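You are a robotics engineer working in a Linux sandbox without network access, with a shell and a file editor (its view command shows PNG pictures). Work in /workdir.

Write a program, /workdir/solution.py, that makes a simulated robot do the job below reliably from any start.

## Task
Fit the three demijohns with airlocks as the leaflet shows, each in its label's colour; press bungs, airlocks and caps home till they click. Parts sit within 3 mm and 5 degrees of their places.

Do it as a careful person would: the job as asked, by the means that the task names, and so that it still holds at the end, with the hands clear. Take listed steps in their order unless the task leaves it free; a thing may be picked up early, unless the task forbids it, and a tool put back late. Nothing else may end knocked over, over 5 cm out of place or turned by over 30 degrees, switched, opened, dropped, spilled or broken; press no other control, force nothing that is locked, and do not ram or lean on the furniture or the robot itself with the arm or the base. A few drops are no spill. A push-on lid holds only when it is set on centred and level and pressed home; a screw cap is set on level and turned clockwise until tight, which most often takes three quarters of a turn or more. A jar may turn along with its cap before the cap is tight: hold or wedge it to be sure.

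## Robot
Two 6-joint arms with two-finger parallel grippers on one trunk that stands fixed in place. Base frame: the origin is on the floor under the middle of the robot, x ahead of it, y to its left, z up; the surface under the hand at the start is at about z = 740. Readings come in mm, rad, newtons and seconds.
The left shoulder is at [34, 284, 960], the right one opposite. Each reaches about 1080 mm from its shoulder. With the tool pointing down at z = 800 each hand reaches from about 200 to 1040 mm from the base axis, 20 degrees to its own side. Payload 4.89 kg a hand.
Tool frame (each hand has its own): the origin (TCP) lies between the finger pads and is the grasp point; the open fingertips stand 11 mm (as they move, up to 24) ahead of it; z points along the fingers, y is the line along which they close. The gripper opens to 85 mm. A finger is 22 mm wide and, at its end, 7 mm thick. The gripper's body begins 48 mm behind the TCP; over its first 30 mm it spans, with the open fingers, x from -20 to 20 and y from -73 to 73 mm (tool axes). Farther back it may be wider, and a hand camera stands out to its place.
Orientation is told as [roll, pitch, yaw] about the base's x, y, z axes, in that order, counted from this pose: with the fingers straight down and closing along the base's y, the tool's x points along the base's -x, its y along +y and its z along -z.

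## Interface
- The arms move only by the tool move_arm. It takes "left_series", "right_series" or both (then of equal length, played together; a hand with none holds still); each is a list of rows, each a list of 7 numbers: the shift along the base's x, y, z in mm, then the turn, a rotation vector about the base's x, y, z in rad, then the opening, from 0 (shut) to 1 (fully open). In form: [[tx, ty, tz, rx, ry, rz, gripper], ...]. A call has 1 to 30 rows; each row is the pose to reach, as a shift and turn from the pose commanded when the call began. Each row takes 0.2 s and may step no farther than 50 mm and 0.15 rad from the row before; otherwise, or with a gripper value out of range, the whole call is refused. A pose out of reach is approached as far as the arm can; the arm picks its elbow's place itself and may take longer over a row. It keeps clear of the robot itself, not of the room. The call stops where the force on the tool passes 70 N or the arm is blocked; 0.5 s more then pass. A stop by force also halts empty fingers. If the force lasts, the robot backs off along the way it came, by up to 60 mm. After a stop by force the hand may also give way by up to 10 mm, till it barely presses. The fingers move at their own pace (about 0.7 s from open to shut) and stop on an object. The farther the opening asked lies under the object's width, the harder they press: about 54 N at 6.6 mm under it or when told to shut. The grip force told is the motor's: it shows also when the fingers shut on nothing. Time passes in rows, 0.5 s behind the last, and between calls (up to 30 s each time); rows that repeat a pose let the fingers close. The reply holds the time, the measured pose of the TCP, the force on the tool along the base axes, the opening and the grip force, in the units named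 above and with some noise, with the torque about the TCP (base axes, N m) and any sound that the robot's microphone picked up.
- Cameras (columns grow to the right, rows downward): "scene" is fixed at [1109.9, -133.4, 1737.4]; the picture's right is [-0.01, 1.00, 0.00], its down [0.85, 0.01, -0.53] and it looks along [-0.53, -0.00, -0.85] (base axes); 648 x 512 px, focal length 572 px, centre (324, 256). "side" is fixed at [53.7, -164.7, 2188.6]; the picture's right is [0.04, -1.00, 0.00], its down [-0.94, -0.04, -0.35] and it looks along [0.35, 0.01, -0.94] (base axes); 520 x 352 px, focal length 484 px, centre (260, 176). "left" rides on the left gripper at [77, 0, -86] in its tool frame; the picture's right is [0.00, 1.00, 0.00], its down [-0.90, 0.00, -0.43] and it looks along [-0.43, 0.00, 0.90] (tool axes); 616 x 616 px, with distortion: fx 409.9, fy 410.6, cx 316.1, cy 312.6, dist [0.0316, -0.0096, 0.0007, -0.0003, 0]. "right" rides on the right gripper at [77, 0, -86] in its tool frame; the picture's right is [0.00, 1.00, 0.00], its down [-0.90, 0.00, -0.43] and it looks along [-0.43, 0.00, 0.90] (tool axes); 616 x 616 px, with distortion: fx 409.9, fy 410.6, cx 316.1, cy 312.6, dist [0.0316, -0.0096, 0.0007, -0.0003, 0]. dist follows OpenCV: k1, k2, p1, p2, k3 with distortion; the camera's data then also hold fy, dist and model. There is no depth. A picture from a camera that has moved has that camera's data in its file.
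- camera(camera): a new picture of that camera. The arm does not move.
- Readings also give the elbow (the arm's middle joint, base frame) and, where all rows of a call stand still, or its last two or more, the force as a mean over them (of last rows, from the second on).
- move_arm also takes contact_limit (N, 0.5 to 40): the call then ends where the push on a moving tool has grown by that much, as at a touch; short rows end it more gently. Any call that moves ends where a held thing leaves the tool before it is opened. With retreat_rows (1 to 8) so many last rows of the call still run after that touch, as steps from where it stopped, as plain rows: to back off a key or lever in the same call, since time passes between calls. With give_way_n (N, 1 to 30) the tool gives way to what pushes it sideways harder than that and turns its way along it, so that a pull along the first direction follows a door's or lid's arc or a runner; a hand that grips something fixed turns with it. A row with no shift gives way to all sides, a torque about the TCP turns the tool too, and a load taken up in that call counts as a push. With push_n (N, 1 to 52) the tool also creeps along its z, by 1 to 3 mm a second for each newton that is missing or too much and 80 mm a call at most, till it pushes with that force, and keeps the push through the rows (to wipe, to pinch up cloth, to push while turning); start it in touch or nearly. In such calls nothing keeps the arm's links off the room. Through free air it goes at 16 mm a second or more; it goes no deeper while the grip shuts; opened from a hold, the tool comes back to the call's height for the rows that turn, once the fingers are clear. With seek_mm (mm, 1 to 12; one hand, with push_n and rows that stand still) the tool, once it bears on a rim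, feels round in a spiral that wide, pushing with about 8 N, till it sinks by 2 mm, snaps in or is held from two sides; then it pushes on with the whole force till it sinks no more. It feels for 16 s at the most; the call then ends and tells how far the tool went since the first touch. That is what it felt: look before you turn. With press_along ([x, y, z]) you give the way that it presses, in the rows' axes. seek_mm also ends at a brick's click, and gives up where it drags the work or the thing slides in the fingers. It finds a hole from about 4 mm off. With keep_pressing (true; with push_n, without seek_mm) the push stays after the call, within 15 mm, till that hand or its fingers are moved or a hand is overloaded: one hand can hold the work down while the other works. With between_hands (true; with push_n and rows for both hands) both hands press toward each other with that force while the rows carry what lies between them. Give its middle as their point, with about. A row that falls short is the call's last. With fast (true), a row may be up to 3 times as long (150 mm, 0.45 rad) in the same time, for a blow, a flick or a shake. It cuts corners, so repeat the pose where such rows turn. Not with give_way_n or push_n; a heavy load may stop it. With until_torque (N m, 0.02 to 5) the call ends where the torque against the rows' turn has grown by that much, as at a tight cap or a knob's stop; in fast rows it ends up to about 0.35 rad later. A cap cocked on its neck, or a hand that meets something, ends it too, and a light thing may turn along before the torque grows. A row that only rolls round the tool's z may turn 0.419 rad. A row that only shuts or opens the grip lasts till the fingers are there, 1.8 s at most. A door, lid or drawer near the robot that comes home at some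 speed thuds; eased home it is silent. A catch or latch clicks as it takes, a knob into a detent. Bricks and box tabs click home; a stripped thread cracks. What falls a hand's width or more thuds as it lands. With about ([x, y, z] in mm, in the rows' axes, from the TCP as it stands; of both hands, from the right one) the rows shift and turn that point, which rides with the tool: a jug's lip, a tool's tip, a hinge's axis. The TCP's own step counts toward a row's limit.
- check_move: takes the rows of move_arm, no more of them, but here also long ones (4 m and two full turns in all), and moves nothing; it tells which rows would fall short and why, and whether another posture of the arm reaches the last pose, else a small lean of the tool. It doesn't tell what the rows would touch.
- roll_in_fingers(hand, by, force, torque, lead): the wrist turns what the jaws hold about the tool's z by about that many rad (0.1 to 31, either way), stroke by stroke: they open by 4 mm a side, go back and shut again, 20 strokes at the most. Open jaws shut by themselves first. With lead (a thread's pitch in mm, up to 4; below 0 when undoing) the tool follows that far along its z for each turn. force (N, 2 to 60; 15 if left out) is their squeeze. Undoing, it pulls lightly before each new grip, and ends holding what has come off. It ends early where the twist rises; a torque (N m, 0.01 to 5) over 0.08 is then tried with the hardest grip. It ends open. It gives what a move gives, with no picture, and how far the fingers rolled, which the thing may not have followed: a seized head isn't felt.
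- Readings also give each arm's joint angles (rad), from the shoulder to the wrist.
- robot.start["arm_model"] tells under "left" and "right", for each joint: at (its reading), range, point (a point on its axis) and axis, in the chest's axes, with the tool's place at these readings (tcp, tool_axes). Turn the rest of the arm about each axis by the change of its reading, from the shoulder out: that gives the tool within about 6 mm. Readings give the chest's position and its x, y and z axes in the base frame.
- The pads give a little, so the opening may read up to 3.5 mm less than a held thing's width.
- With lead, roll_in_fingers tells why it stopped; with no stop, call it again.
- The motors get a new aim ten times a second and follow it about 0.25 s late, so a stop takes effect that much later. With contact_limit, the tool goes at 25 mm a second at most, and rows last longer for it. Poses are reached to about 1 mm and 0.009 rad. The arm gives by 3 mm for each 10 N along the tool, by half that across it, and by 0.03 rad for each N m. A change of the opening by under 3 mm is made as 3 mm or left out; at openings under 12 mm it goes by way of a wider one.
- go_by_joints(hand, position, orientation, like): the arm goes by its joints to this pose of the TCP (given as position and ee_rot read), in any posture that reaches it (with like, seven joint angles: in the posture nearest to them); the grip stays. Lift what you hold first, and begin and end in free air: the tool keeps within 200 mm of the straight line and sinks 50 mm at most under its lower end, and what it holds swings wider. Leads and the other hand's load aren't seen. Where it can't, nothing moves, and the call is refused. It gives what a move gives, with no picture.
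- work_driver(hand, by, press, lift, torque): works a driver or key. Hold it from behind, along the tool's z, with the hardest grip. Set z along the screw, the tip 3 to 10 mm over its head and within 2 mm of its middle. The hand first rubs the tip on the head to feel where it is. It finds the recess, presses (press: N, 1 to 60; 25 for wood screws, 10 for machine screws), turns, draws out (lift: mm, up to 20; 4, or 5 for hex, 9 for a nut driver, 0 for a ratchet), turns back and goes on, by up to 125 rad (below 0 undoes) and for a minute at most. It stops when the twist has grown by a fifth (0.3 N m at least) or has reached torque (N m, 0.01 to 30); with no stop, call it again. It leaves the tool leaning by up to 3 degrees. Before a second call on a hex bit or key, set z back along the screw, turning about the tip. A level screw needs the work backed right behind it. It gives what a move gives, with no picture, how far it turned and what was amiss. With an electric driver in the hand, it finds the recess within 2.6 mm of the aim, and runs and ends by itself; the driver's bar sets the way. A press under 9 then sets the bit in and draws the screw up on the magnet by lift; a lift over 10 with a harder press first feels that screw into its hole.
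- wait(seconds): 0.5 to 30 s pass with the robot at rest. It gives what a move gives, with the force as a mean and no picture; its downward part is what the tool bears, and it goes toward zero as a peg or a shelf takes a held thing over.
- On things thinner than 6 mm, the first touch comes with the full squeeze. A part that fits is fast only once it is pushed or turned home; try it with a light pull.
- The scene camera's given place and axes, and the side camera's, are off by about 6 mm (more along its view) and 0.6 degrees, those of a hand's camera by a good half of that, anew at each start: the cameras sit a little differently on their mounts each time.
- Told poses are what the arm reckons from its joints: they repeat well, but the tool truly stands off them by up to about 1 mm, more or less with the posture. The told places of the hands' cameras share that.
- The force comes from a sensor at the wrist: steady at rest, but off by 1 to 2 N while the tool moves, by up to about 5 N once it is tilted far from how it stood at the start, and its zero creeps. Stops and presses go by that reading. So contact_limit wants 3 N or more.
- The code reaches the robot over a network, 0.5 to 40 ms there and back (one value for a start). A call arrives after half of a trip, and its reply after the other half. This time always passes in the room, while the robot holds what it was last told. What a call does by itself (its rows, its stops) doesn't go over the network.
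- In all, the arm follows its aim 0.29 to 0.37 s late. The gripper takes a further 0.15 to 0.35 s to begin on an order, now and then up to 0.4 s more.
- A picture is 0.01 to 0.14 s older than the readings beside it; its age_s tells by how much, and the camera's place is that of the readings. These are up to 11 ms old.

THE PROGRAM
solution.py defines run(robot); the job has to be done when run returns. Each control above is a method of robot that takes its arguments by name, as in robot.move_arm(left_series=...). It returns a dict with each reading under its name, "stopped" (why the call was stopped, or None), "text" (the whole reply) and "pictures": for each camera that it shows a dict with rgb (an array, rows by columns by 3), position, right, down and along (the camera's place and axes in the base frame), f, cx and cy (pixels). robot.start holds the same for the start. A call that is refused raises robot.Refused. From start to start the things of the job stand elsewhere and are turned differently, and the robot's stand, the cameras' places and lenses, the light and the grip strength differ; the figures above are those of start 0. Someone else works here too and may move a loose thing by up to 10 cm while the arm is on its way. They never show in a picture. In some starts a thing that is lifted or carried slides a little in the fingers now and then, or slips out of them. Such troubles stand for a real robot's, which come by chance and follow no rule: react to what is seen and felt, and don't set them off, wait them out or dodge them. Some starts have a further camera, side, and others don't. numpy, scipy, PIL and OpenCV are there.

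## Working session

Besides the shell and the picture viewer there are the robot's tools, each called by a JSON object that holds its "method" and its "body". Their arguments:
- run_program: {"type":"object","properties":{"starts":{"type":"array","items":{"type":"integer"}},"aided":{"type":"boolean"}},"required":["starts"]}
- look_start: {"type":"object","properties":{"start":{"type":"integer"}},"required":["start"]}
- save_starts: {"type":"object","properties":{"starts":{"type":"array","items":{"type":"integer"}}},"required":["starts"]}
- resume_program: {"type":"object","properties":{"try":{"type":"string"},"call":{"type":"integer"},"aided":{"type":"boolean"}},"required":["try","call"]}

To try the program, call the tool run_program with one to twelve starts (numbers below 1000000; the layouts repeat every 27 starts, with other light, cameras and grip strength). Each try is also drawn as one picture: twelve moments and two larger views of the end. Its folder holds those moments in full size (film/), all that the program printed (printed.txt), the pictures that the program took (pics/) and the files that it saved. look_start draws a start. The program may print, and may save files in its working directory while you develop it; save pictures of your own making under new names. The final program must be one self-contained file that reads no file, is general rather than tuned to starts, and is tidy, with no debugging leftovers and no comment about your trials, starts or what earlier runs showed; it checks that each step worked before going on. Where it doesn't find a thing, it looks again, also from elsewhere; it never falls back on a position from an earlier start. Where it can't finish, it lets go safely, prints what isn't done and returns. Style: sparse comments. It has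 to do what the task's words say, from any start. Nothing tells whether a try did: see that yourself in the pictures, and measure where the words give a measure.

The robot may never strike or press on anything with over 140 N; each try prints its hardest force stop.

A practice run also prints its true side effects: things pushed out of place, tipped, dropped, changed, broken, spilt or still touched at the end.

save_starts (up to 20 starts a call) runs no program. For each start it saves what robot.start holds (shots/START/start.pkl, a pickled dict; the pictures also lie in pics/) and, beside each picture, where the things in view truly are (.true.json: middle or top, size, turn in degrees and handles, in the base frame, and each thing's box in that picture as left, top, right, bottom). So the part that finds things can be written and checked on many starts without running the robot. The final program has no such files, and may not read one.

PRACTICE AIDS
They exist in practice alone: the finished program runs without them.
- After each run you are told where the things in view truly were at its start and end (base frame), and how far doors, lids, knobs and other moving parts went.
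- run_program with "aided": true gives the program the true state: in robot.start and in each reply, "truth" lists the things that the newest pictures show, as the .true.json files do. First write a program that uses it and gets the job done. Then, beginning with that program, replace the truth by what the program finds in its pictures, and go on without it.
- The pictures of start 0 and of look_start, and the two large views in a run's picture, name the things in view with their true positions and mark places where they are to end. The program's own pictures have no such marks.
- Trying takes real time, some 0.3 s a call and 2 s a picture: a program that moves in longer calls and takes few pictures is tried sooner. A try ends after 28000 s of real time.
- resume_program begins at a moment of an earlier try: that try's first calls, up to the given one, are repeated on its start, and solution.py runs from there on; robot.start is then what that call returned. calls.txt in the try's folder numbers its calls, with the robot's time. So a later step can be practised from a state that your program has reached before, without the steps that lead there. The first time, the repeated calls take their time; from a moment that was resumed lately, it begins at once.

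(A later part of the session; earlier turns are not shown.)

```bash
cd /workdir && cat src/b_vision.py
```

```text
# ---------------------------------------------------------------- vision

def disc(radius):
    return cv2.getStructuringElement(cv2.MORPH_ELLIPSE, (2 * int(radius) + 1,) * 2)


def morph(mask, operation, radius):
    return cv2.morphologyEx(mask.astype(np.uint8), operation, disc(radius)) > 0


def sample(image, pixels):
    return cv2.remap(image, pixels.astype(np.float32), None, cv2.INTER_LINEAR)


def fill_hull(canvas, pixels, value=1):
    hull = cv2.convexHull(np.clip(pixels * 16, -1e5, 1e5).round().astype(np.int32))
    cv2.fillConvexPoly(canvas, hull, value, shift=4)
    return canvas


def told_pose(data):
    u, _, v = np.linalg.svd(np.stack([data['right'], data['down'], data['along']], 1))
    return np.array(data['position'], float), u @ v


def white_balance(rgb):
    """Gains that make the table grey."""
    smooth = cv2.GaussianBlur(rgb[:len(rgb) // 2].astype(np.float32), (0, 0), 3.0).reshape(-1, 3)
    value = smooth.max(1)
    dull = smooth[(value - smooth.min(1) < 0.25 * value) & (value < 190)]
    if len(dull) < 1000:
        return np.ones(3)
    ratio = np.median(dull / (dull.mean(1, keepdims=True) + 1e-3), axis=0)
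    return 1 / ratio


class Picture:
    """A picture of a hand's camera, with the pose of that hand."""

    def __init__(self, data, hand, opening):
        self.data, self.hand, self.opening = data, hand, opening
        self.size = np.array(data['rgb'].shape[1::-1])
        self.focal = np.array([data['f'], data.get('fy', data['f'])])
        self.middle = np.array([data['cx'], data['cy']])
        self.lens = np.array(data.get('dist', np.zeros(5)), float)
        self.told = told_pose(data)
        self.tool_axes = self.told[1] @ hand.mount[1].T
        self.tool_place = self.told[0] - self.tool_axes @ hand.mount[0]
        self.correct(hand.correction)
        self.parts = []

    def afresh(self):
        """The same picture without what has been worked out from its pixels."""
        picture = Picture(self.data, self.hand, self.opening)
        picture.parts = self.parts
        return picture

    def correct(self, correction):
        self.eye = self.told[0] + self.told[1] @ correction[:3]
        self.axes = self.told[1] @ turn(correction[3:])

    def project(self, points):
        local = (points - self.eye) @ self.axes
        flat = local[..., :2] / np.maximum(local[..., 2:], 1.0)
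        x, y = np.moveaxis(flat, -1, 0)
        k1, k2, p1, p2, k3 = self.lens
        r2 = np.minimum(x * x + y * y, 1.5)
        skew = np.stack([2 * p1 * x * y + p2 * (r2 + 2 * x * x), p1 * (r2 + 2 * y * y) + 2 * p2 * x * y], -1)
        bent = flat * (1 + r2 * (k1 + r2 * (k2 + r2 * k3)))[..., None] + skew
        return np.where(local[..., 2:] > 1.0, bent * self.focal + self.middle, -1e3)

    def on_level(self, pixel, z):
        flat = cv2.undistortPoints(((pixel - self.middle) / self.focal)[None, None], np.eye(3), self.lens)
        ray = self.axes @ np.append(flat, 1)
        return self.eye + ray * (z - self.eye[2]) / min(ray[2], -1e-3)

    @cached_property
    def gripper(self):
        """The fingers as solids; the pads keep their faces, so that a held part shows."""
        boxes = gripper_boxes(self.opening)[:-2]
        boxes[:2] = [Box(box.centre + 1.5 * Y * np.sign(box.centre[1]), box.axes, box.half + 1.5) for box in boxes[:2]]
        return [Box(self.tool_place + self.tool_axes @ box.centre, self.tool_axes @ box.axes, box.half)
                for box in boxes]

    def shows(self, points, solids, border=5):
        pixels = self.project(points)
        inside = ((pixels > border) & (pixels < self.size - 1 - border)).all(-1)
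        inside[inside] = ~hidden(points[inside], self.eye, solids)
        return inside

    def silhouette(self, solids, margin=0):
        canvas = np.zeros(self.size[::-1], np.uint8)
        for solid in solids:
            corners = solid.corners()
            corners = corners[(corners - self.eye) @ self.axes[:, 2] > 15]
            if len(corners) > 2:
                fill_hull(canvas, self.project(corners))
        return morph(canvas, cv2.MORPH_DILATE, margin)

    def clear_of(self, solids):
        return ~(self.silhouette(self.gripper, 4) | self.silhouette(solids, 2))

    @cached_property
    def rgb(self):
        return (self.data['rgb'] * self.hand.balance).astype(np.float32)

    @cached_property
    def hsv(self):
        smooth = cv2.GaussianBlur(self.rgb, (0, 0), 0.8)
        return cv2.split(cv2.cvtColor(smooth, cv2.COLOR_RGB2HSV))

    @cached_property
    def gradient(self):
        """Along columns and rows, for each colour, relative to the brightness."""
        smooth = cv2.GaussianBlur(self.rgb, (0, 0), 0.9)
        level = cv2.GaussianBlur(self.rgb.max(2), (0, 0), 8.0)[..., None] + 30
        return [cv2.Sobel(smooth, -1, dx, 1 - dx) / (8 * level) for dx in (1, 0)]

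    @cached_property
    def table(self):
        """Bare table top: wide, smooth, grey and fairly dark."""
        smooth = cv2.GaussianBlur(self.rgb, (0, 0), 2.0)
        value = smooth.max(2)
        log = np.log(smooth.mean(2) + 20)
        slope = np.hypot(cv2.Sobel(log, -1, 1, 0), cv2.Sobel(log, -1, 0, 1)) / 8
        plain = (slope < 0.018) & (value - smooth.min(2) < 0.1 * value + 3) & (value < 200)
        labels, count = ndimage.label(morph(plain & self.clear_of([]), cv2.MORPH_OPEN, 5))
        if not count:
            return plain & False
        index = np.arange(1, count + 1)
        area, level = np.bincount(labels.ravel())[1:], ndimage.mean(value, labels, index)
        usual = level[np.argmax(area / level ** 2)]
        return morph(np.isin(labels, index[(area > 600) & (level < 1.4 * usual)]), cv2.MORPH_DILATE, 3)

    @cached_property
    def masks(self):
        hue, saturation, value = self.hsv
        weight = cv2.resize(self.table.astype(np.float32), None, fx=0.125, fy=0.125, interpolation=cv2.INTER_AREA)
        small = cv2.resize(value * self.table, weight.shape[::-1], interpolation=cv2.INTER_AREA)
        ground = ((cv2.GaussianBlur(small, (0, 0), 4) + 0.1) / (cv2.GaussianBlur(weight, (0, 0), 4) + 1e-3))
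        ground = cv2.resize(ground, tuple(self.size))
        lit = value * saturation > 16
        return {'red': lit & (saturation > 0.42) & ((hue < 16) | (hue > 345)),
                'yellow': lit & (saturation > 0.5) & (hue > 38) & (hue < 68),
                'blue': lit & (saturation > 0.35) & (hue > 200) & (hue < 238),
                'white': (saturation < 0.22) & (value > 1.25 * ground + 12),
                'wood': lit & (saturation > 0.18) & (saturation < 0.65) & (hue > 18) & (hue < 48)}


class Fit(NamedTuple):
    thing: object
    support: float    # share of the edges in view that the picture bears out
    count: int


def twist(shift=(0, 0, 0), spin=(0, 0, 0)):
    return np.concatenate([shift, spin]).astype(float)


def edge_profiles(picture, points, tangents, reach):
    """Offsets across each edge, the strength of the picture's edges there, and the normals."""
    pixels = picture.project(points)
    along = unit(picture.project(points + 0.05 * tangents) - pixels)
    normals = along[:, ::-1] * [-1, 1]
    offsets = np.arange(-reach - 1, reach + 1.5, 1.0)
    places = pixels[:, None] + offsets[:, None] * normals[:, None]
    gx, gy = (sample(g, places) for g in picture.gradient)
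    across, lengthwise = (norm(gx * v[:, :1, None] + gy * v[:, 1:, None]) for v in (normals, along))
    before, here, after = across[:, :-2], across[:, 1:-1], across[:, 2:]
    peak = (here >= before) & (here > after) & (here > 1.8 * lengthwise[:, 1:-1])
    strength = peak * here ** 2 / (here ** 2 + 0.025 ** 2)
    fine = 0.5 * (after - before) / np.maximum(2 * here - before - after, 1e-6)
    return offsets[1:-1] + np.clip(fine, -0.5, 0.5), strength, normals


def fit_edges(picture, thing, pivot, motions, others=(), search=True):
    """Moves a model till its edges lie on the picture's.

    motions are twists about the pivot; the search goes up to once each of them, either way.
    """
    motions = np.array(motions)
    screens = picture.gripper + list(others)
    support, count = 0.0, 0
    for span in (1.0, 0.25) * search + (0, 0, 0):
        points, tangents = thing.edges(picture.eye)
        seen = picture.shows(points, screens + thing.solids())
        points, tangents, count = points[seen], tangents[seen], int(seen.sum())
        if count < 20:
            return Fit(thing, 0.0, count)
        flows = motions[:, None, :3] + np.cross(motions[:, None, 3:], points - pivot)
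        flows = (picture.project(points + 0.01 * flows) - picture.project(points)) * 100
        reach = int(min(span * norm(flows).sum(0).max(), 70)) + 3
        offsets, strength, normals = edge_profiles(picture, points, tangents, reach)
        effect = (flows * normals).sum(-1).T
        rows = np.arange(count)
        if span:
            sweep = span * np.percentile(abs(effect), 90, axis=0)
            ticks = np.clip(np.ceil(sweep), 1, 11).astype(int)
            width = 1.0 + 1.5 * (sweep / ticks).max()
            tent = -(np.arange(-int(width), int(width) + 1) / width) ** 2
            score = ndimage.grey_dilation(strength, structure=tent[None], mode='constant')
            trials = np.array(list(itertools.product(*[np.linspace(-span, span, 2 * t + 1) for t in ticks])))
            columns = np.clip((trials @ effect.T).round().astype(int) + reach, 0, 2 * reach)
            amount = trials[np.argmax(score[rows, columns].mean(1) - 0.01 * norm(trials))]
        else:
            best = np.argmax(strength / (1 + (offsets / 1.5) ** 2), axis=1)
            gap, trust = offsets[rows, best], strength[rows, best]
            amount = np.zeros(len(motions))
            for _ in range(5):
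                weight = trust / (1 + ((gap - effect @ amount) / 0.8) ** 2)
                amount = np.linalg.solve((effect.T * weight) @ effect + 4 * np.eye(len(motions)),
                                         (effect.T * weight) @ gap)
            support = float(np.mean(trust * (abs(gap - effect @ amount) < 1.5)))
        move = amount @ motions
        thing = thing.moved(move[:3], move[3:], pivot)
    return Fit(thing, support, count)


def refine_resting(picture, part, others, reach=4.0):
    motions = [twist(X * reach), twist(Y * reach)] + [twist(spin=Z * 0.15)] * part.lying
    return fit_edges(picture, part, part.centre, motions, others)


def rest_poses(kinds, hints):
    """Groups of (kind, axis) in which parts can rest, likeliest first."""
    around = [heading(a) for a in np.arange(24) * np.pi / 12]
    groups = [[(kind, Z) for kind in kinds if kind != 'airlock'] + hints,
              [('airlock', axis) for axis in around],
              [('airlock', -Z), ('bung', -Z)] + [(kind, axis) for kind in ('cap', 'float') for axis in around[:12]]
              + [('bung', unit(axis + Z * rise)) for axis in around for rise in (0, 0.42)]]
    return [[pose for pose in group if pose[0] in kinds] for group in groups]


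def match_blob(picture, colour, spot, clear, poses):
    """The resting part whose silhouette best explains the colour round a spot."""
    view = unit(spot - picture.eye)
    frame = np.array(crosswise(view))
    span, size = 76, 46
    ticks = np.arange(-span, span + 1.0)
    pixels = picture.project(spot + np.stack(np.meshgrid(ticks, ticks), -1) @ frame)
    paint, bright, known = (sample(m.astype(np.float32), pixels)
                            for m in (picture.masks[colour] & clear, picture.masks['white'] & clear, clear))

    def flatten(points):
        rays = points - picture.eye
        return (rays * (norm(spot - picture.eye) / (rays @ view))[:, None]) @ frame.T + size

    def draw(points):
        canvas = fill_hull(np.zeros((2 * (2 * size + 1),) * 2, np.uint8), 2 * flatten(points) + 0.5)
        return cv2.resize(canvas.astype(np.float32), None, fx=0.5, fy=0.5, interpolation=cv2.INTER_AREA)

    def overlap(image, template):
        return cv2.matchTemplate(image, template, cv2.TM_CCORR)

    best = Part('', colour, spot, Z, 0.0)
    for kind, axis in (pose for group in poses if best.score < 0.87 for pose in group):
        part = resting(kind, colour, spot, axis)
        tubes = part.solids()
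        body = np.max([draw(t.corners()) for t in tubes[:2]], axis=0)
        if kind == 'collar':
            body -= np.min([draw(end) for end in tubes[0].ends(tubes[0].inner)], axis=0)
        rim = cv2.dilate(body, disc(7)) - cv2.dilate(body, disc(1))
        pale = 0 * body
        if kind == 'airlock':
            cup = draw(tubes[2].corners())
            rim, body, pale = rim * (1 - cup), body * (1 - cup * (axis @ view < 0)), 0.35 * cup * (1 - body)
        elif kind == 'float' and not part.lying:
            top = draw(tubes[0].ends(tubes[0].outer)[int(axis[2] > 0)])
            body, pale = top, 0.2 * (body - top)
        shown = overlap(known, body + pale)
        score = (overlap(paint, body) + overlap(bright, pale)) / (shown + overlap(paint, rim) + 1e-3)
        share = np.minimum(shown / (body + pale).sum(), overlap(known, rim) / (rim.sum() + 1e-3) + 0.1)
        share = np.minimum(share, overlap(known, body) / (body.sum() + 1e-3))
        score *= 0.93 * share if part.upset else 0.5 + 0.5 * share
        row, column = np.unravel_index(score.argmax(), score.shape)
        if score[row, column] > best.score:
            ray = part.centre + (np.array([column, row]) - (span - size)) @ frame - picture.eye
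            centre = picture.eye + ray * (part.centre[2] - picture.eye[2]) / ray[2]
            best = replace(part, centre=centre, score=float(score[row, column]))
    return best


def stands_on_table(picture, part, clear):
    _, saturation, _ = picture.hsv
    outline = picture.silhouette(part.solids())
    away = cv2.distanceTransform((~outline).astype(np.uint8), cv2.DIST_L2, 3)
    away *= norm(part.centre - picture.eye) / picture.focal[0]
    ring = (away > 4) & (away < 12) & clear
    grey = ring & (saturation < 0.25) & ~picture.masks['white']
    return grey.sum() > (0.7 if part.upset else 0.45) * ring.sum() and (picture.table & (away < 25)).any()


def find_parts(picture, screens, wanted, known):
    """The loose parts that a picture shows; wanted tells the kinds for each colour."""
    clear = picture.clear_of(screens)
    near_table = morph(picture.table, cv2.MORPH_DILATE, 14)
    found = []
    for colour, kinds in wanted.items():
        mask = picture.masks[colour]
        if colour == 'white':
            clear = clear & ~picture.silhouette([s for part in found for s in part.solids()], 3)
        waiting = morph(mask & clear, cv2.MORPH_OPEN, 1)
        for _ in range(40):
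            count, labels, stats, middles = cv2.connectedComponentsWithStats(waiting.astype(np.uint8))
            if count < 2:
                break
            blob = 1 + np.argmax(stats[1:, cv2.CC_STAT_AREA])
            spot = picture.on_level(middles[blob], TABLE + 15)
            distance = norm(spot - picture.eye)
            area = stats[blob, cv2.CC_STAT_AREA] * (distance / picture.focal[0]) ** 2
            used = labels == blob
            if 150 < area < 9000 and distance < 720 and spot[0] > 250 and (used & near_table).any():
                hints = [(p.kind, p.axis) for p in known
                         if p.colour == colour and p.axis[2] < 0.7 and norm(p.centre - spot) < 45]
                part = match_blob(picture, colour, spot, clear, rest_poses(kinds, hints))
                if part.score > 0.66:
                    part, support, _ = refine_resting(picture, part, screens)
                    covered = picture.silhouette(part.solids(), 3)
                    if (support > 0.25 and (covered & used).sum() > 0.25 * used.sum()
                            and stands_on_table(picture, part, clear)):
                        found.append(right_way_round(picture, part, screens, known))
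                        used, clear = covered, clear & ~(covered & mask)
            waiting &= ~used
    return found


def colour_share(picture, part, screens):
    """How much of a part's outline shows its colour; None where the picture can't tell."""
    points = part.edges(picture.eye)[0]
    points = points[~hidden(points, picture.eye, part.solids())]
    seen = picture.shows(points, picture.gripper + screens)
    if seen.mean() < 0.35:
        return None
    mask = morph(picture.masks[part.colour], cv2.MORPH_DILATE, 3).astype(np.float32)
    return float(sample(mask, picture.project(points[seen])[None]).mean())


def is_seated(picture, stand, kind, colour):
    """Whether the picture shows a part on its seat; a float's top is plain white, an empty cup is not."""
    seat = stand.seat(kind, colour)
    if kind != 'float':
        return (colour_share(picture, seat, stand.without(kind, colour).solids()) or 0) > 0.6
    points = np.concatenate([circle(seat.at(seat.shape.length), Z, radius)[0] for radius in (3, 6)])
    low, high = np.percentile(sample(picture.rgb, picture.project(points)[None]).min(-1), (15, 85))
    return picture.shows(points, picture.gripper).all() and low > max(0.86 * high, 110)


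def roughness(picture, part, screens):
    """How much relief the end that faces the camera shows; None where the picture can't tell."""
    outward = part.axis * np.sign((picture.eye - part.centre) @ part.axis)
    face = part.centre + outward * part.shape.length / 2
    ticks = np.linspace(-1, 1, 25)
    grid = np.stack(np.meshgrid(ticks, ticks), -1)
    points = face + 0.82 * part.shape.radius * grid @ np.array(crosswise(part.axis))
    inside = norm(grid) <= 1
    seen = picture.shows(points[inside], picture.gripper + screens)
    if not seen.all() or norm(face - picture.eye) > 420 or unit(picture.eye - face) @ outward < 0.3:
        return None
    shade = np.log(sample(cv2.GaussianBlur(picture.rgb.mean(2), (0, 0), 1.2), picture.project(points)) + 10)
    smooth = cv2.GaussianBlur(shade * inside, (0, 0), 2.5) / (cv2.GaussianBlur(1.0 * inside, (0, 0), 2.5) + 1e-6)
    return float(np.std((shade - smooth)[inside]))


def right_way_round(picture, part, screens, known=()):
    """Caps and floats have the same outline either way round, but their foot is hollow."""
    if part.kind not in ('cap', 'float'):
        return part
    relief = roughness(picture, part, screens)
    note('relief', picture, part, relief)
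    if relief is None:
        reverse = any(str(p) == str(part) and norm(p.centre - part.centre) < 25 and p.axis @ part.axis < -0.5
                      for p in known)
    else:
        reverse = (relief > 0.05) == ((picture.eye - part.centre) @ part.axis > 0)
    return replace(part, axis=-part.axis) if reverse else part


def track_stand(picture, stand, pivot, others=(), reach=5.0):
    return fit_edges(picture, stand, pivot, [twist(X * reach), twist(Y * reach), twist(spin=Z * reach / 200)], others)


def find_stand(pictures):
    """Looks for the three coloured bands in a row; gives a rough stand, or None."""
    step = 5.0
    spots = table_grid(np.arange(350, 1100, step), np.arange(-650, 550, step))
    evidence = {colour: np.zeros(spots.shape[:2], np.float32) for colour in COLOURS}
    for picture in pictures:
        facing = unit((picture.eye - spots) * [1, 1, 0])
        sideways = np.cross(Z, facing)
        layers = np.dstack([picture.masks[c] for c in COLOURS]).astype(np.float32)
        votes = 0
        for angle, (height, weight) in itertools.product(np.linspace(-0.9, 0.9, 7),
                                                         ((16, 1), (26, 1), (36, 1), (50, -1), (-8, -1))):
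            radial = np.cos(angle) * facing + np.sin(angle) * sideways
            votes = votes + weight * sample(layers, picture.project(spots + 53 * radial + Z * height)) / 21
        for i, colour in enumerate(COLOURS):
            evidence[colour] = np.maximum(evidence[colour], votes[..., i])
    best = (0.25, None)
    for yaw, colours in itertools.product(np.radians(np.arange(-60, 61, 2)), itertools.permutations(COLOURS)):
        offset = np.round(heading(yaw + np.pi / 2)[:2] * Stand.SPACING / step).astype(int)
        score = np.cbrt(np.prod([np.roll(evidence[c], (1 - i) * offset, (0, 1))
                                 for i, c in enumerate(colours)], axis=0))
        index = np.unravel_index(score.argmax(), score.shape)
        if score[index] > best[0]:
            best = (score[index], Stand(spots[index], yaw, colours))
    return best[1]


def calibrate(sightings):
    """The correction to a camera's told pose that makes its (picture, part) sightings agree."""
    anchors, rows = [], []
    for picture, part in sightings:
        top = part.at(part.shape.length)
        same = [i for i, (name, place) in enumerate(anchors) if name == str(part) and norm(place - top) < 25]
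        if not same:
            anchors.append((str(part), top))
        rows.append((picture, same[0] if same else len(anchors) - 1, picture.project(top)))
    places = np.array([place for _, place in anchors])
    scale = np.array([1, 1, 1, 0.002, 0.002, 0.002])

    def misses(values):
        shifted = places + np.pad(values[6:].reshape(-1, 2), ((0, 0), (0, 1)))
        for picture in {row[0] for row in rows}:
            picture.correct(values[:6] * scale)
        return np.concatenate([values[:6] * 0.05] + [p.project(shifted[i]) - pixel for p, i, pixel in rows])

    values = np.zeros(6 + 2 * len(anchors))
    for loss in ('soft_l1', 'cauchy'):
        values = least_squares(misses, values, loss=loss, f_scale=0.7).x
    return values[:6] * scale, float(np.median(abs(misses(values)[6:])))
```

```bash
cd /workdir && cat src/c_hand.py src/z_dev.py
```

```text
# ---------------------------------------------------------------- one arm with its gripper and camera

class Hand:
    def __init__(self, robot, side):
        start = robot.start
        self.robot, self.side = robot, side
        self.arm = Kinematics(start['arm_model'][side], np.array(start['chest position']))
        self.read(start)
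        data = start['pictures'][side]
        eye, axes = told_pose(data)
        self.mount = ((eye - self.place) @ self.axes, self.axes.T @ axes)
        self.balance = white_balance(data['rgb'])
        self.correction = np.zeros(6)
        self.first_picture = Picture(data, self, self.opening)
        self.parked = self.posture    # where the arm stands while the other one works
        self.asked = min(self.opening, WIDEST)
        self.held = None    # a part, in the tool frame
        self.clicked = False
        self.sag = 0.0      # how far a push has left the commanded pose under the measured one

    def read(self, reply):
        self.place = np.array(reply[f'{self.side}_position'], float)
        self.axes = Rotation.from_euler('xyz', reply[f'{self.side}_ee_rot']).as_matrix() @ DOWN
        self.opening = reply[f'{self.side}_grip_width']
        self.grip = reply[f'{self.side}_finger_force']

    @property
    def posture(self):
        return self.arm.inverse(self.place, self.axes)[0]

    @property
    def load(self):
        return self.held.carried_to(self.place, self.axes)

    def grips(self):
        return self.grip > 4 and abs(self.opening - 2 * self.held.shape.radius) < 5

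    def picture(self):
        return Picture(self.robot.camera(camera=self.side)['pictures'][self.side], self, self.opening)

    def play(self, poses, **options):
        """Goes through (place, axes) poses; tells whether a touch ended the move."""
        while poses:
            rows = [np.concatenate([place - self.place + Z * self.sag, turn_between(self.axes, axes), [self.asked / WIDEST]])
                    for place, axes in poses[:30]]
            rows = list(itertools.takewhile(lambda row: norm(row[3:6]) < 2.2, rows))
            try:
                reply = self.robot.move_arm(**{f'{self.side}_series': np.array(rows).tolist()}, **options)
            except self.robot.Refused as refusal:
                raise Setback(f'a move was refused: {refusal}') from None
            self.read(reply)
            self.sag = 0.0 if reply['stopped'] else 0.37 * options.get('push_n', 0)
            self.clicked |= bool(re.search(r'heard:.*(snap|click)', reply['text']))
            if self.held and not self.grips():
                raise Setback(f'the {self.held} is not in the fingers')
            stopped = reply['stopped'] or ''
            if 'as was asked' in stopped:
                return True
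            if 'left the tool' in stopped and not self.held:    # the fingertips have come off what they pressed
                poses = poses[np.argmin([norm(place - self.place) for place, _ in poses]):]
                continue
            if stopped:
                raise Setback(stopped.split(';')[0])
            if 'push_n' not in options and norm(self.place - poses[len(rows) - 1][0]) > 8:
                raise Setback(f'the {self.side} hand fell short')
            poses = poses[len(rows):]
        return False

    def straight(self, places, axes=None, step=30.0):
        """Poses along straight lines through the places; the tool turns on the first."""
        axes = self.axes if axes is None else axes
        poses, spin = [], turn_between(axes, self.axes)
        for start, end in zip([self.place, *places], places):
            count = int(max(norm(end - start) / step, norm(spin) / 0.1)) + 1
            poses += [(end + left * (start - end), turn(left * spin) @ axes) for left in np.arange(count)[::-1] / count]
            spin = 0 * spin
        return poses

    def glide(self, places, axes=None, step=30.0):
        poses = self.straight(places, axes, step)
        self.play(poses + poses[-1:])

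    def creep(self, places, axes=None, step=30.0, limit=7.0):
        """Moves slowly and stops at a touch; tells whether there was one."""
        return self.play(self.straight(places, axes, step), contact_limit=limit)

    def settle(self, place, axes):
        for _ in range(2):
            if norm((place - self.place)[:2]) < 0.6 and norm(turn_between(self.axes, axes)) < 0.02:
                break
            self.glide([place], axes, step=4.0)

    def open_to(self, width):
        self.asked = float(np.clip(width, 0, WIDEST))
        self.play([(self.place, self.axes)])

    def push_down(self, force, **options):
        with suppress(Setback):    # however a push ends, the click and the height tell how it went
            self.play([(self.place, self.axes)] * 5, push_n=force, press_along=[0, 0, -1], **options)


# ---------------------------------------------------------------- DEV
import pickle, time, traceback
np.set_printoptions(precision=1, suppress=True, linewidth=200)
class Spy:
    def __init__(s, robot):
        s.robot, s.start, s.Refused = robot, robot.start, robot.Refused
        s.calls = s.pics = 0; s.truth = {}; s.clock = 0; s.last = robot.start; s.log = open('log.txt', 'w'); s.T = robot.start.get('truth'); s.t0 = time.time(); s.inside = 0
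        s.tape('start', {}, robot.start)
    def say(s, *a):
        print(f'[{s.calls} p{s.pics} {s.clock:.0f}s]', *a, file=s.log, flush=True)
    def move_arm(s, **kw):
        t = time.time(); r = s.robot.move_arm(**kw); s.inside += time.time() - t; s.calls += 1; s.clock = r['clock']; s.last = r
        s.tape('move', kw, r)
        extra = [l for l in r['text'].split('\n') if not l.startswith(('left', 'right', 'chest', 'clock', 'truth', 'stops so far', 'hardest press'))]
        if extra: s.say('   .', ' | '.join(extra)[:230])
        return r
    def camera(s, **kw):
        t = time.time(); r = s.robot.camera(**kw); s.inside += time.time() - t; s.calls += 1; s.pics += 1; s.T = r.get('truth')
        s.tape('camera', kw, r)
        return r
    def tape(s, what, kw, r):
        r = dict(r); r['pictures'] = {k: {a: b for a, b in v.items() if a != 'rgb'} for k, v in r.get('pictures', {}).items()}
        with open('tape.pkl', 'ab') as f: pickle.dump((what, kw, r), f)
SPY = JOB = None
def true_of(part):
    if not SPY.T: return None
    c = [t for t in SPY.T if t['name'].endswith(part.kind) and (part.kind == 'float' or t['name'].startswith(part.colour))]
    return min(c, key=lambda t: norm(t['centre'] - part.centre)) if c else None
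def vs(part):
    t = true_of(part)
    return '' if t is None else f"err {part.centre - t['centre']} tilt {np.degrees(angle_between(part.axis, Z)):.0f}/{t['tilt']}"
def vs_stand(st):
    t = [t for t in SPY.T or [] if 'stand' in t['name']]
    return f"{st.centre[:2]} {np.degrees(st.yaw):.1f}" + (f" err {(st.centre - t[0]['centre'])[:2]} {np.degrees(st.yaw) - t[0]['yaw'] - 90:.1f}" if t else '')
def keep(tag, picture, thing):
    h = picture.hand
    state = dict(tag=tag, data={k: v for k, v in picture.data.items() if k != 'rgb'}, side=h.side, opening=picture.opening, mount=h.mount, balance=h.balance, correction=h.correction,
                 thing=dict(vars(thing)), held=h.held and dict(vars(h.held)), stand=JOB.scene.stand and dict(vars(JOB.scene.stand)), loose=[dict(vars(p)) for p in JOB.scene.loose], truth=SPY.T, pic=SPY.pics)
    with open('states.pkl', 'ab') as f: pickle.dump(state, f)
def note(tag, *a):
    say = SPY.say
    if tag in ('stand', 'found', 'mouth'):
        keep(tag, a[0], a[1].thing)
        if a[1].count > 20: say(tag, a[0].hand.side, f'{a[1].support:.2f}/{a[1].count}', vs_stand(a[1].thing))
    elif tag == 'hold':
        p, f = a; keep(tag, p, f.thing); h = f.thing.seen_from(p.tool_place, p.tool_axes); o = p.hand.held
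        say(tag, f'{f.support:.2f}/{f.count}', 'moved', h.centre - o.centre, f'{np.degrees(np.cross(o.axis, h.axis)[1]):.1f}deg', vs(f.thing), 'w', p.hand.opening, p.hand.grip)
    elif tag == 'at grasp':
        p, f, share = a; keep(tag, p, f.thing); say(tag, f'{f.support:.2f}/{f.count}', share and round(share, 2), f.thing.centre, vs(f.thing))
    elif tag in ('grasp', 'seat', 'lay'):
        w = a[0]; g = JOB.scene.clearance(w.hand, w.places[-1][None], w.axes, w.opening, ignore=a[1] if len(a) > 1 else None, tips=tag != 'seat')[0]
        say(tag, w.hand.side, w.places[-1], 'hover', w.places[0] - w.places[-1], 'z', w.axes[:, 2] * 10, 'x', w.axes[:, 0] * 10, f'gap {g:.0f}', 'held', w.held.centre, 'fits' * w.fits, vs(a[1]) if len(a) > 1 else '')
    elif tag == 'relief':
        p, part, r = a; t = true_of(part)
        if r is not None:
            keep(tag, p, part)
            if r > 0.03 or part.upset or t and t['tilt'] > 20: say(tag, part, f'{r:.3f}', f'dist {norm(p.eye - part.centre):.0f}', vs(part))
    elif tag == 'calibrated':
        say(tag, a[0].side, a[0].correction[:3], np.degrees(a[0].correction[3:]) * 10, a[1:])
    elif tag == 'aimed':
        say(tag, 'off', (a[0].place - a[1]))
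    elif tag in ('descended', 'pushed', 'touched', 'pressed'):
        h = a[0]; say(tag, *[round(float(v), 1) for v in a[1:]], 'click' * h.clicked, 'F', SPY.last[h.side + '_ft_force'], 'w', h.opening, h.grip)
    elif tag == 'step':
        if a == (STEPS[0], JOB.scene.stand.colours[0]):
            r = JOB.scene.room; say('room far', r.far, 'right', r.right, 'leaflet', r.leaflet_front, 'missing', dict(JOB.missing()))
            for p in JOB.scene.loose: say('    ', p, p.centre, round(p.score, 2), 'UPSET' * p.upset)
            im = np.dstack([r.fields[..., i] < 0 for i in range(3)]).astype('u1') * 200 + r.bare[..., None].astype('u1') * 55
            cv2.imwrite('room.png', cv2.resize(im, None, fx=2, fy=2, interpolation=0))
        say('=====', *a, f'real {time.time() - SPY.t0:.0f} in robot {SPY.inside:.0f}')
    else:
        say(tag, *a)
_print = print
def print(*a, **kw):
    if 'file' not in kw and SPY: SPY.say('!!!', *a)
    _print(*a, **kw)
def run(robot):
    global SPY, JOB
    SPY = Spy(robot)
    JOB = Job(SPY)
    try:
        JOB.work()
        JOB.finish()
    except Exception:
        print(traceback.format_exc(limit=-3)[-900:])
    print(f'calls {SPY.calls} pics {SPY.pics} clock {SPY.clock:.0f} real {time.time() - SPY.t0:.0f} in robot {SPY.inside:.0f}')
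```

```bash
cd /workdir && cat src/d_scene.py
```

```text
# ---------------------------------------------------------------- what stands where

class Room:
    """A map of the table: where it is bare, and what stands on it besides the things of the job.

    Walls rise at its far and right edges. The leaflet leans back, wooden things are low, and
    whatever else is not seen to be bare counts as tall.
    """
    STEP = 5.0

    def __init__(self):
        self.cells = table_grid(np.arange(250, 1450, self.STEP), np.arange(-1100, 850, self.STEP))
        self.bare = np.zeros(self.cells.shape[:2], bool)
        self.votes = np.zeros(self.bare.shape + (3,), np.float32)

    def take_in(self, picture, stand, parts, screens):
        clear = picture.clear_of(screens)
        ground = picture.table | picture.silhouette([s for part in parts for s in part.solids()], 8)
        layers = np.dstack([ground, clear, picture.masks['wood'], picture.masks['white']]) & clear[..., None]
        seen = sample(layers.astype(np.float32), picture.project(self.cells))
        seen *= (norm(self.cells - picture.eye) < 780)[..., None]
        self.bare |= seen[..., 0] > 0.5
        if stand:
            self.bare |= stand.hull().distance(self.cells) < 20
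        self.votes += seen[..., 1:]
        self.outline()

    def outline(self):
        rows, columns = (np.flatnonzero(self.bare.sum(axis) > 8) for axis in (1, 0))
        self.far, self.right = self.cells[rows[-1], columns[0], :2] + [-10, 30]
        on_table = np.zeros_like(self.bare)
        on_table[rows[0]:rows[-1], columns[0]:columns[-1]] = True
        taken = on_table & ~morph(self.bare, cv2.MORPH_CLOSE, 2)
        wood, white = (taken & (self.votes[..., i] > 0.45 * self.votes[..., 0]) for i in (1, 2))
        wood = morph(morph(wood, cv2.MORPH_CLOSE, 2), cv2.MORPH_OPEN, 1)
        labels, count = ndimage.label(morph(morph(white, cv2.MORPH_CLOSE, 5), cv2.MORPH_OPEN, 4))
        leaflet = np.maximum.accumulate(labels == 1 + np.argmax(np.bincount(labels.ravel(), minlength=2)[1:]))
        self.leaflet_front = self.cells[leaflet, 0].min(initial=self.far)
        tall = morph(taken & ~wood & ~leaflet, cv2.MORPH_OPEN, 4)
        self.fields = np.dstack([cv2.distanceTransform((~mask).astype(np.uint8), cv2.DIST_L2, 5).clip(0, 1e3) - 0.5
                                 for mask in (wood, leaflet, tall, taken | ~on_table)]) * self.STEP

    def lookup(self, points):
        index = np.clip(np.rint((points[..., :2] - self.cells[0, 0, :2]) / self.STEP).astype(int),
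                        0, np.array(self.bare.shape) - 1)
        return self.fields[index[..., 0], index[..., 1]]

    def gap(self, points):
        x, y, height = points[..., 0], points[..., 1], points[..., 2] - TABLE
        over_leaflet = np.maximum((height - 10 - 1.3 * (x - self.leaflet_front)) / 1.64, height - 250)
        things = np.maximum(self.lookup(points)[..., :3], np.stack([height - 32, over_leaflet, height - 170], -1))
        things = np.maximum(things.min(-1), self.cells[0, 0, 0] - x)
        return np.minimum(things, np.minimum(self.far - x, y - self.right))


class Way(NamedTuple):
    """A straight-sided approach, from a safe hover down to a goal."""
    hand: Hand
    axes: np.ndarray
    places: list
    opening: float
    held: Part
    fits: bool = False    # whether the part can be fitted from this grasp


def turned_onto(source, target, steps=24):
    """Tool axes that point a direction of the tool frame along the target, all round it."""
    def frame(axis, side):
        side = unit(side - axis * (side @ axis))
        return np.stack([axis, side, np.cross(axis, side)], 1)
    level = np.cross(Z, target) if abs(target[2]) < 0.9 else Y
    return turn(np.outer(np.arange(steps) * 2 * np.pi / steps, target)) @ frame(target, level) @ frame(source, Y).T


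def leaning(angle):
    """The axis of a part in the tool frame; at 0 its top points to the wrist."""
    return np.array([-np.sin(angle), 0.0, -np.cos(angle)])


def pad_reach(part, direction, opening):
    """How far the pads stand out from the TCP in a direction of the tool frame."""
    tip = fingertip(2 * part.shape.radius)
    return (11 * abs(direction[0]) + (opening / 2 + 7) * abs(direction[1])
            + max(tip * direction[2], (tip - 38) * direction[2]))


def best_hold(part, axis, opening, floors):
    """The part between the pads, in the tool frame, or None.

    floors are (direction, distance): the pads may not reach farther that way from its middle.
    """
    shape = part.shape
    tip = fingertip(2 * shape.radius)
    centres = table_grid(np.arange(-20.0, 21), tip + np.arange(-24, 30, 0.5)).reshape(-1, 3)[:, [0, 2, 1]] * [1, 0, 1]
    for direction, distance in floors:
        centres = centres[pad_reach(part, direction, opening) - centres @ direction <= distance]
    if not len(centres):
        return None
    wide = np.concatenate([np.arange(low + 0.5, high) for outer, _, low, high in shape.tubes
                           if outer > shape.radius - 1])
    x, _, z = (centres.T[..., None] + np.outer(axis, wide - shape.length / 2)[:, None])
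    contact = np.clip(np.minimum(11 - abs(x), 18 - abs(z - tip + 18)) / 7, 0, 1).sum(1)
    best = np.argmax(contact - 0.04 * abs(centres[:, 0]) - 0.03 * abs(centres[:, 2] - tip + 10))
    return replace(part, centre=centres[best], axis=axis) if contact[best] > 1.5 else None


def skew(held):
    """How far a part is turned in the fingers from the way it is best fitted."""
    return angle_between(held.axis, leaning(np.radians(75) if held.kind == 'airlock' else 0))


def fit_for_seat(held):
    """Whether a part lies in the fingers so that it can be fitted."""
    shape = held.shape
    reach = pad_reach(held, -held.axis, 0) + held.centre @ held.axis + shape.length / 2
    return reach < shape.depth + 4 and skew(held) < 0.6


def rests_flat_next(part):
    """A part that stands on its head is laid flat first, and then stood up."""
    return part.kind == 'airlock' or part.axis[2] < -0.7


class Scene:
    """Keeps track of all things, and finds collision-free ways among them."""
    WIDE, CLOSE = 18.0, 3.0    # least clearance when travelling and when creeping
    WARY = 100.0               # the stand is loose, so travel keeps this much farther from its sides

    def __init__(self, hands):
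        self.hands = hands
        self.room = Room()
        self.stand = None
        self.loose = []

    def wanted(self):
        fitted = self.stand.fitted if self.stand else ()
        kinds = {c: [k for k in STEPS if k != 'float' and (c, k) not in fitted] for c in COLOURS}
        return {**kinds, 'white': ['float']}

    def take_in(self, picture, load=None):
        screens = (self.stand.solids() if self.stand else []) + (load.solids() if load else [])
        found = picture.parts[:] = find_parts(picture, screens, self.wanted(), self.loose)
        kept = []
        for old in self.loose:
            rivals = [new for new in found if norm(new.centre - old.centre) < 30
                      or new.colour == 'white' and min(s.distance(new.centre) for s in old.solids()) < 6]
            others = [s for part in self.loose + found if norm(part.centre - old.centre) > 30 for s in part.solids()]
            share = colour_share(picture, old, screens + others)
            if share is not None and share < 0.15 or any(new.score > old.score - 0.08 for new in rivals):
                continue
            kept.append(old)
            found = [new for new in found if new not in rivals]
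        self.loose = kept + found
        if picture.eye[2] > TABLE + 200 and picture.table.mean() > 0.05:
            self.room.take_in(picture, self.stand, found, screens)

    def gap(self, points, ignore=None, wary=False):
        """Distance of points from everything but the table top and the robot."""
        result = self.room.gap(points)
        if self.stand:
            distance = self.stand.hull(self.WARY * wary).distance(points)
            near = distance < 70
            if near.any() and not wary:
                distance[near] = np.min([s.distance(points[near]) for s in self.stand.solids()], axis=0)
            result = np.minimum(result, distance)
        low = points[..., 2] < TABLE + 110
        if low.any():
            cloud, distance = points[low], result[low]
            bounds = Box((cloud.max(0) + cloud.min(0)) / 2, np.eye(3), np.ptp(cloud, axis=0) / 2)
            for part in self.loose:
                if part is not ignore and bounds.distance(part.centre) < 110:
                    for solid in part.solids()[:3]:
                        distance = np.minimum(distance, solid.distance(cloud))
            result[low] = distance
        return result

    def clearance(self, hand, places, axes, opening, held=None, ignore=None, wary=False, tips=True):
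        """The least gap round the arm and what it holds, for each pose; below 0 out of reach."""
        axes = np.broadcast_to(axes, (len(places), 3, 3))
        posture, ok = hand.arm.inverse(places, axes)
        result = np.full(len(places), -1e3)
        if not ok.any():
            return result
        places, axes, balls, radii = hand.arm.forward(posture[ok])
        fingertips, body = gripper_points(round(opening), 22.0 if wary else 10.0)
        cloud = [body] + [fingertips] * tips + [s.corners()[::2] for s in (held.solids() if held else [])]
        points = np.concatenate([balls, places[:, None] + np.concatenate(cloud) @ np.swapaxes(axes, 1, 2)], 1)
        over_table = points[..., 2] - TABLE
        if not wary:
            over_table[:, len(radii) + len(body):] = np.inf
        gaps = np.minimum(self.gap(points, ignore, wary), over_table)
        gaps[:, :len(radii)] -= radii
        result[ok] = np.minimum(gaps.min(1), self.apart(hand, posture[ok]) - self.WIDE)
        return result

    def other(self, hand):
        return self.hands[1 - self.hands.index(hand)]

    def apart(self, hand, postures):
        """The gap to the other arm where that is parked, for each posture."""
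        def balls(arm, posture):
            place, frame, centres, radii = arm.forward(posture)
            gripper = (place - 55 * frame[..., 2])[..., None, :]
            return np.concatenate([centres[..., 9::2, :], gripper], -2), np.append(radii[9::2] + 10, 110)
        ours, radii = balls(hand.arm, postures)
        theirs, _ = balls(self.other(hand).arm, self.other(hand).parked)
        return (norm(ours[:, :, None] - theirs) - radii[:, None] - radii).min((1, 2))

    def route(self, hand, place, axes, opening):
        """Poses that take the hand to a pose through free air."""
        def between(a, b, step, spin):
            for count in itertools.count(max(1, int(abs(b - a).max() / spin))):
                places, frames = hand.arm.forward(np.linspace(a, b, count + 1))[:2]
                if (norm(np.diff(places, axis=0)).max() < step
                        and norm(turn_between(frames[:-1], frames[1:])).max() < spin):
                    return places[1:], frames[1:]

        def clearance(places, frames):
            return self.clearance(hand, places, frames, max(opening, hand.opening), hand.held, wary=True)

        start, goal = hand.posture, hand.arm.inverse(place, axes)[0]
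        places, frames = hand.arm.forward(np.linspace(start, goal, 3))[:2]
        vias = [(p + Z * rise - back * unit((p - hand.arm.base) * [1, 1, 0]), f) for p, f in zip(places, frames)
                for rise in (0, 60, 130, 220) for back in (0, 110, 240) if rise or back]
        places, frames = (np.array(column) for column in zip(*vias))
        free = clearance(places, frames) > self.WIDE
        nodes = np.vstack([start, goal, hand.arm.inverse(places[free], frames[free])[0]])
        spots = hand.arm.forward(nodes)[0]
        costs = 4 + norm(spots[:, None] - spots) / 45 + abs(nodes[:, None] - nodes).max(-1) / 0.24
        at_start = clearance(hand.place[None], hand.axes[None])[0]
        checked = set()
        while True:
            length, before = dijkstra(costs, indices=0, return_predecessors=True)
            if not np.isfinite(length[1]):
                raise Setback(f'no free way for the {hand.side} hand')
            chain = [1]
            while chain[0]:
                chain.insert(0, before[chain[0]])
            for a, b in zip(chain, chain[1:]):
                least = self.WIDE - 3 if a else np.clip(at_start - 2, 0, self.WIDE - 3)
                if (a, b) not in checked and clearance(*between(nodes[a], nodes[b], 25, 0.13)).min() < least:
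                    costs[a, b] = np.inf
                    break
                checked.add((a, b))
            else:
                poses = []
                for a, b in zip(chain, chain[1:]):
                    poses += zip(*between(nodes[a], nodes[b], 44, 0.13))
                    poses += poses[-1:]
                return poses

    def way_down(self, hand, place, axes, opening, held, rise, run, ignore=None, tips=True):
        """A way to a place: it ends with a drop by rise, after a straight run of about that length or more."""
        knee = place + Z * rise
        drop = np.linspace(place, knee, 4)
        if self.clearance(hand, drop, axes, opening, ignore=ignore, tips=tips).min() < self.CLOSE:
            return None
        back = -axes[:, 2]
        for direction in [back] + [unit(back + Z), Z] * bool(back[2] < 0.99):
            lengths = np.arange(10.0, 340, 10)
            places = knee + np.outer(lengths, direction)
            safe = np.flatnonzero(self.clearance(hand, places, axes, opening, held, wary=True) > self.WIDE)
            if len(safe):
                end = safe[np.argmin(abs(lengths[safe] - run))]
                if self.clearance(hand, places[:end + 1], axes, opening, held, ignore).min() > self.CLOSE:
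                    return Way(hand, axes, [places[end], knee, place], opening, held)
        return None

    def ranked(self, hand, places, frames, opening, ignore=None, tips=True, least=CLOSE):
        """The cost of each pose that is free, with its index."""
        gaps = np.concatenate([self.clearance(hand, places[i:i + 100], frames[i:i + 100], opening,
                                              ignore=ignore, tips=tips) for i in range(0, len(places), 100)])
        postures = hand.arm.inverse(places, frames)[0]
        costs = (0.2 * np.maximum(18 - gaps, 0) ** 2 + 2 * abs(postures - hand.posture).max(1)
                 + 20 * np.maximum(0.6 - postures[:, 2], 0) + 6 * abs(postures[:, 4]))
        return sorted((costs[i], i) for i in np.flatnonzero(gaps > least))

    def way_to_seat(self, hand, held, seat, opening, carrying=True):
        frames = turned_onto(held.axis, Z)
        places = seat.centre - frames @ held.centre
        row = self.stand.axes[:, 1]
        options = [(cost - 4 * frames[i, :, 1] @ row, i)
                   for cost, i in self.ranked(hand, places, frames, opening, tips=False)]
        for _, i in sorted(options)[:12]:
            way = self.way_down(hand, places[i], frames[i], opening, held if carrying else None,
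                                seat.shape.poised, 50, tips=False)
            if way:
                return way._replace(held=held)
        return None

    def way_to_press(self, seat, first):
        """With the fingertips on top of a part, or with their lower corners if the tool must lean."""
        for lean, hand in itertools.product(np.radians([0, 15, -15, 30, -30]), (first, self.other(first))):
            axis = leaning(lean)
            touch = np.array([11 * np.sign(lean), 0, fingertip(PRESSING)])
            way = self.way_to_seat(hand, replace(seat, centre=touch - axis * seat.shape.length / 2, axis=axis),
                                   seat, PRESSING, carrying=False)
            if way:
                return way
        return None

    def open_spots(self, hands, origin, ignore):
        """Free places on the table that all these hands reach, best first."""
        spots = self.room.cells[::5, ::5].reshape(-1, 3)
        space = np.minimum(self.gap(spots + Z * 10, ignore), self.room.lookup(spots)[:, 3])
        away = np.array([norm((spots - hand.arm.base)[:, :2]) for hand in hands])
        merit = (np.minimum(space, 95) + 0.4 * np.minimum(self.stand.hull().distance(spots), 160)
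                 - 0.03 * norm(spots - origin) - 0.1 * abs(away - 580).max(0))
        usable = (space > 55) & (away.min(0) > 400) & (away.max(0) < 850) & (spots[:, 1] > self.room.right + 230)
        while usable.any():
            spot = spots[usable][np.argmax(merit[usable])]
            usable &= norm(spots - spot) > 70
            yield spot

    def way_to_table(self, hand, held, flat, fitter, origin, ignore=None):
        """A way to set a part down, upright or flat, where the fitting hand can take it."""
        opening = 2 * held.shape.radius + 12
        for spot in itertools.islice(self.open_spots({hand, fitter}, origin, ignore), 8):
            outward = bearing(spot - fitter.arm.base)
            goals = [heading(outward + a) for a in np.radians([0, 45, -45, 90, -90])] if flat else [Z]
            frames = np.concatenate([turned_onto(held.axis, axis) for axis in goals])
            frames = frames[(frames[:, 2, 2] < -0.45) & (abs(frames[:, 2, 1]) < 0.3)]
            if not len(frames):
                return None
            places = resting(held.kind, held.colour, spot, goals[0]).centre - frames @ held.centre
            options = [(cost + 40 * abs(frames[i, 2, 1]), i) for cost, i in self.ranked(hand, places, frames, opening, ignore)]
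            for _, i in sorted(options)[:4]:
                way = self.way_down(hand, places[i], frames[i], opening, held, 30, 50, ignore)
                if way:
                    return way
        return None

    def fitter(self, seat):
        """The hand that reaches a seat best."""
        return min(self.hands, key=lambda hand: norm((seat.centre - hand.arm.base)[:2]))

    def grasps(self, part, floor, thorough):
        """Free grasps of a part, cheapest first, as (hand, place, axes, opening, held).

        floor gives, for the part's axis in the tool frame, the limit to the pads where it is set down.
        """
        options = []
        steps, plays, least = (72, (9,), self.CLOSE) if thorough else (24, (14, 9), 7)
        for play in plays:
            opening = 2 * part.shape.radius + play
            holds, known = [], {}
            for lean in np.arange(steps) * 2 * np.pi / steps:
                axis = leaning(lean)
                for axes in turned_onto(axis, part.axis, steps):
                    key = (lean, *np.round(axes[2], 2))
                    if axes[2, 2] < -0.62 and key not in known:
                        floors = [(-axes[2], part.centre[2] - TABLE - 1.5), floor(axis)]
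                        known[key] = best_hold(part, axis, opening, floors)
                    if known.get(key):
                        holds.append((part.centre - axes @ known[key].centre, axes, known[key]))
            if holds:
                places, frames, helds = (np.array(column) for column in zip(*holds))
                extra = 30 * np.arccos(np.minimum(-frames[:, 2, 2], 1)) + 30 * abs(frames[:, 2, 1]) + 14 - play
                extra += [60 * min(skew(held), 0.6) * (part.kind == 'airlock') for held in helds]
                options += [(cost + extra[i], (hand, places[i], frames[i], opening, helds[i])) for hand in self.hands
                            for cost, i in self.ranked(hand, places, frames, opening, part, least=least)]
        return [grasp for _, grasp in sorted(options, key=lambda option: option[0])]

    def first_grasp(self, part, floor, onward, thorough):
        """The best way to take a part such that onward(hand, held) finds a way to go on with it."""
        goes_on, tried = {}, Counter()
        for hand, place, axes, opening, held in self.grasps(part, floor, thorough):
            key = (hand, *np.round(held.axis, 2))
            if key not in goes_on:
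                goes_on[key] = onward(hand, held)
            if goes_on[key] and tried[key] < 8:
                tried[key] += 1
                way = self.way_down(hand, place, axes, opening, held, 35, 70, part)
                if way or sum(tried.values()) > 60:
                    return way
        return None

    def stays_free(self, part):
        """Whether a part can still be taken with ease once all stacks have their full height."""
        later = copy(self)
        later.stand = self.stand.with_parts(itertools.product(COLOURS, STEPS))
        later.loose = [part]
        floor = part.shape.depth - part.shape.length / 2
        return bool(later.first_grasp(part, lambda axis: (-axis, floor), lambda hand, held: True, False))

    def way_to_grasp(self, part, seat, to_fit=True):
        """A grasp from which the part can be fitted, else one from which it can be laid in a better place."""
        shape, flat = part.shape, rests_flat_next(part)

        def over_seat(axis):
            return -axis, shape.depth - shape.length / 2

        def over_table(axis):
            return (unit(Z - axis * axis[2]), shape.radius - 1.5) if flat else (-axis, shape.length / 2 - 1.5)

        def to_seat(hand, held):
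            return fit_for_seat(held) and self.way_to_seat(hand, held, seat, 2 * shape.radius + 10)

        def to_table(hand, held):
            return self.way_to_table(hand, held, flat, self.fitter(seat), part.centre, part)

        aims = [(over_seat, to_seat)] * (to_fit and not part.upset) + [(over_table, to_table)]
        for thorough, (floor, onward) in itertools.product((False, True), aims):
            way = self.first_grasp(part, floor, onward, thorough)
            if way:
                return way._replace(fits=onward is to_seat)
        return None
```

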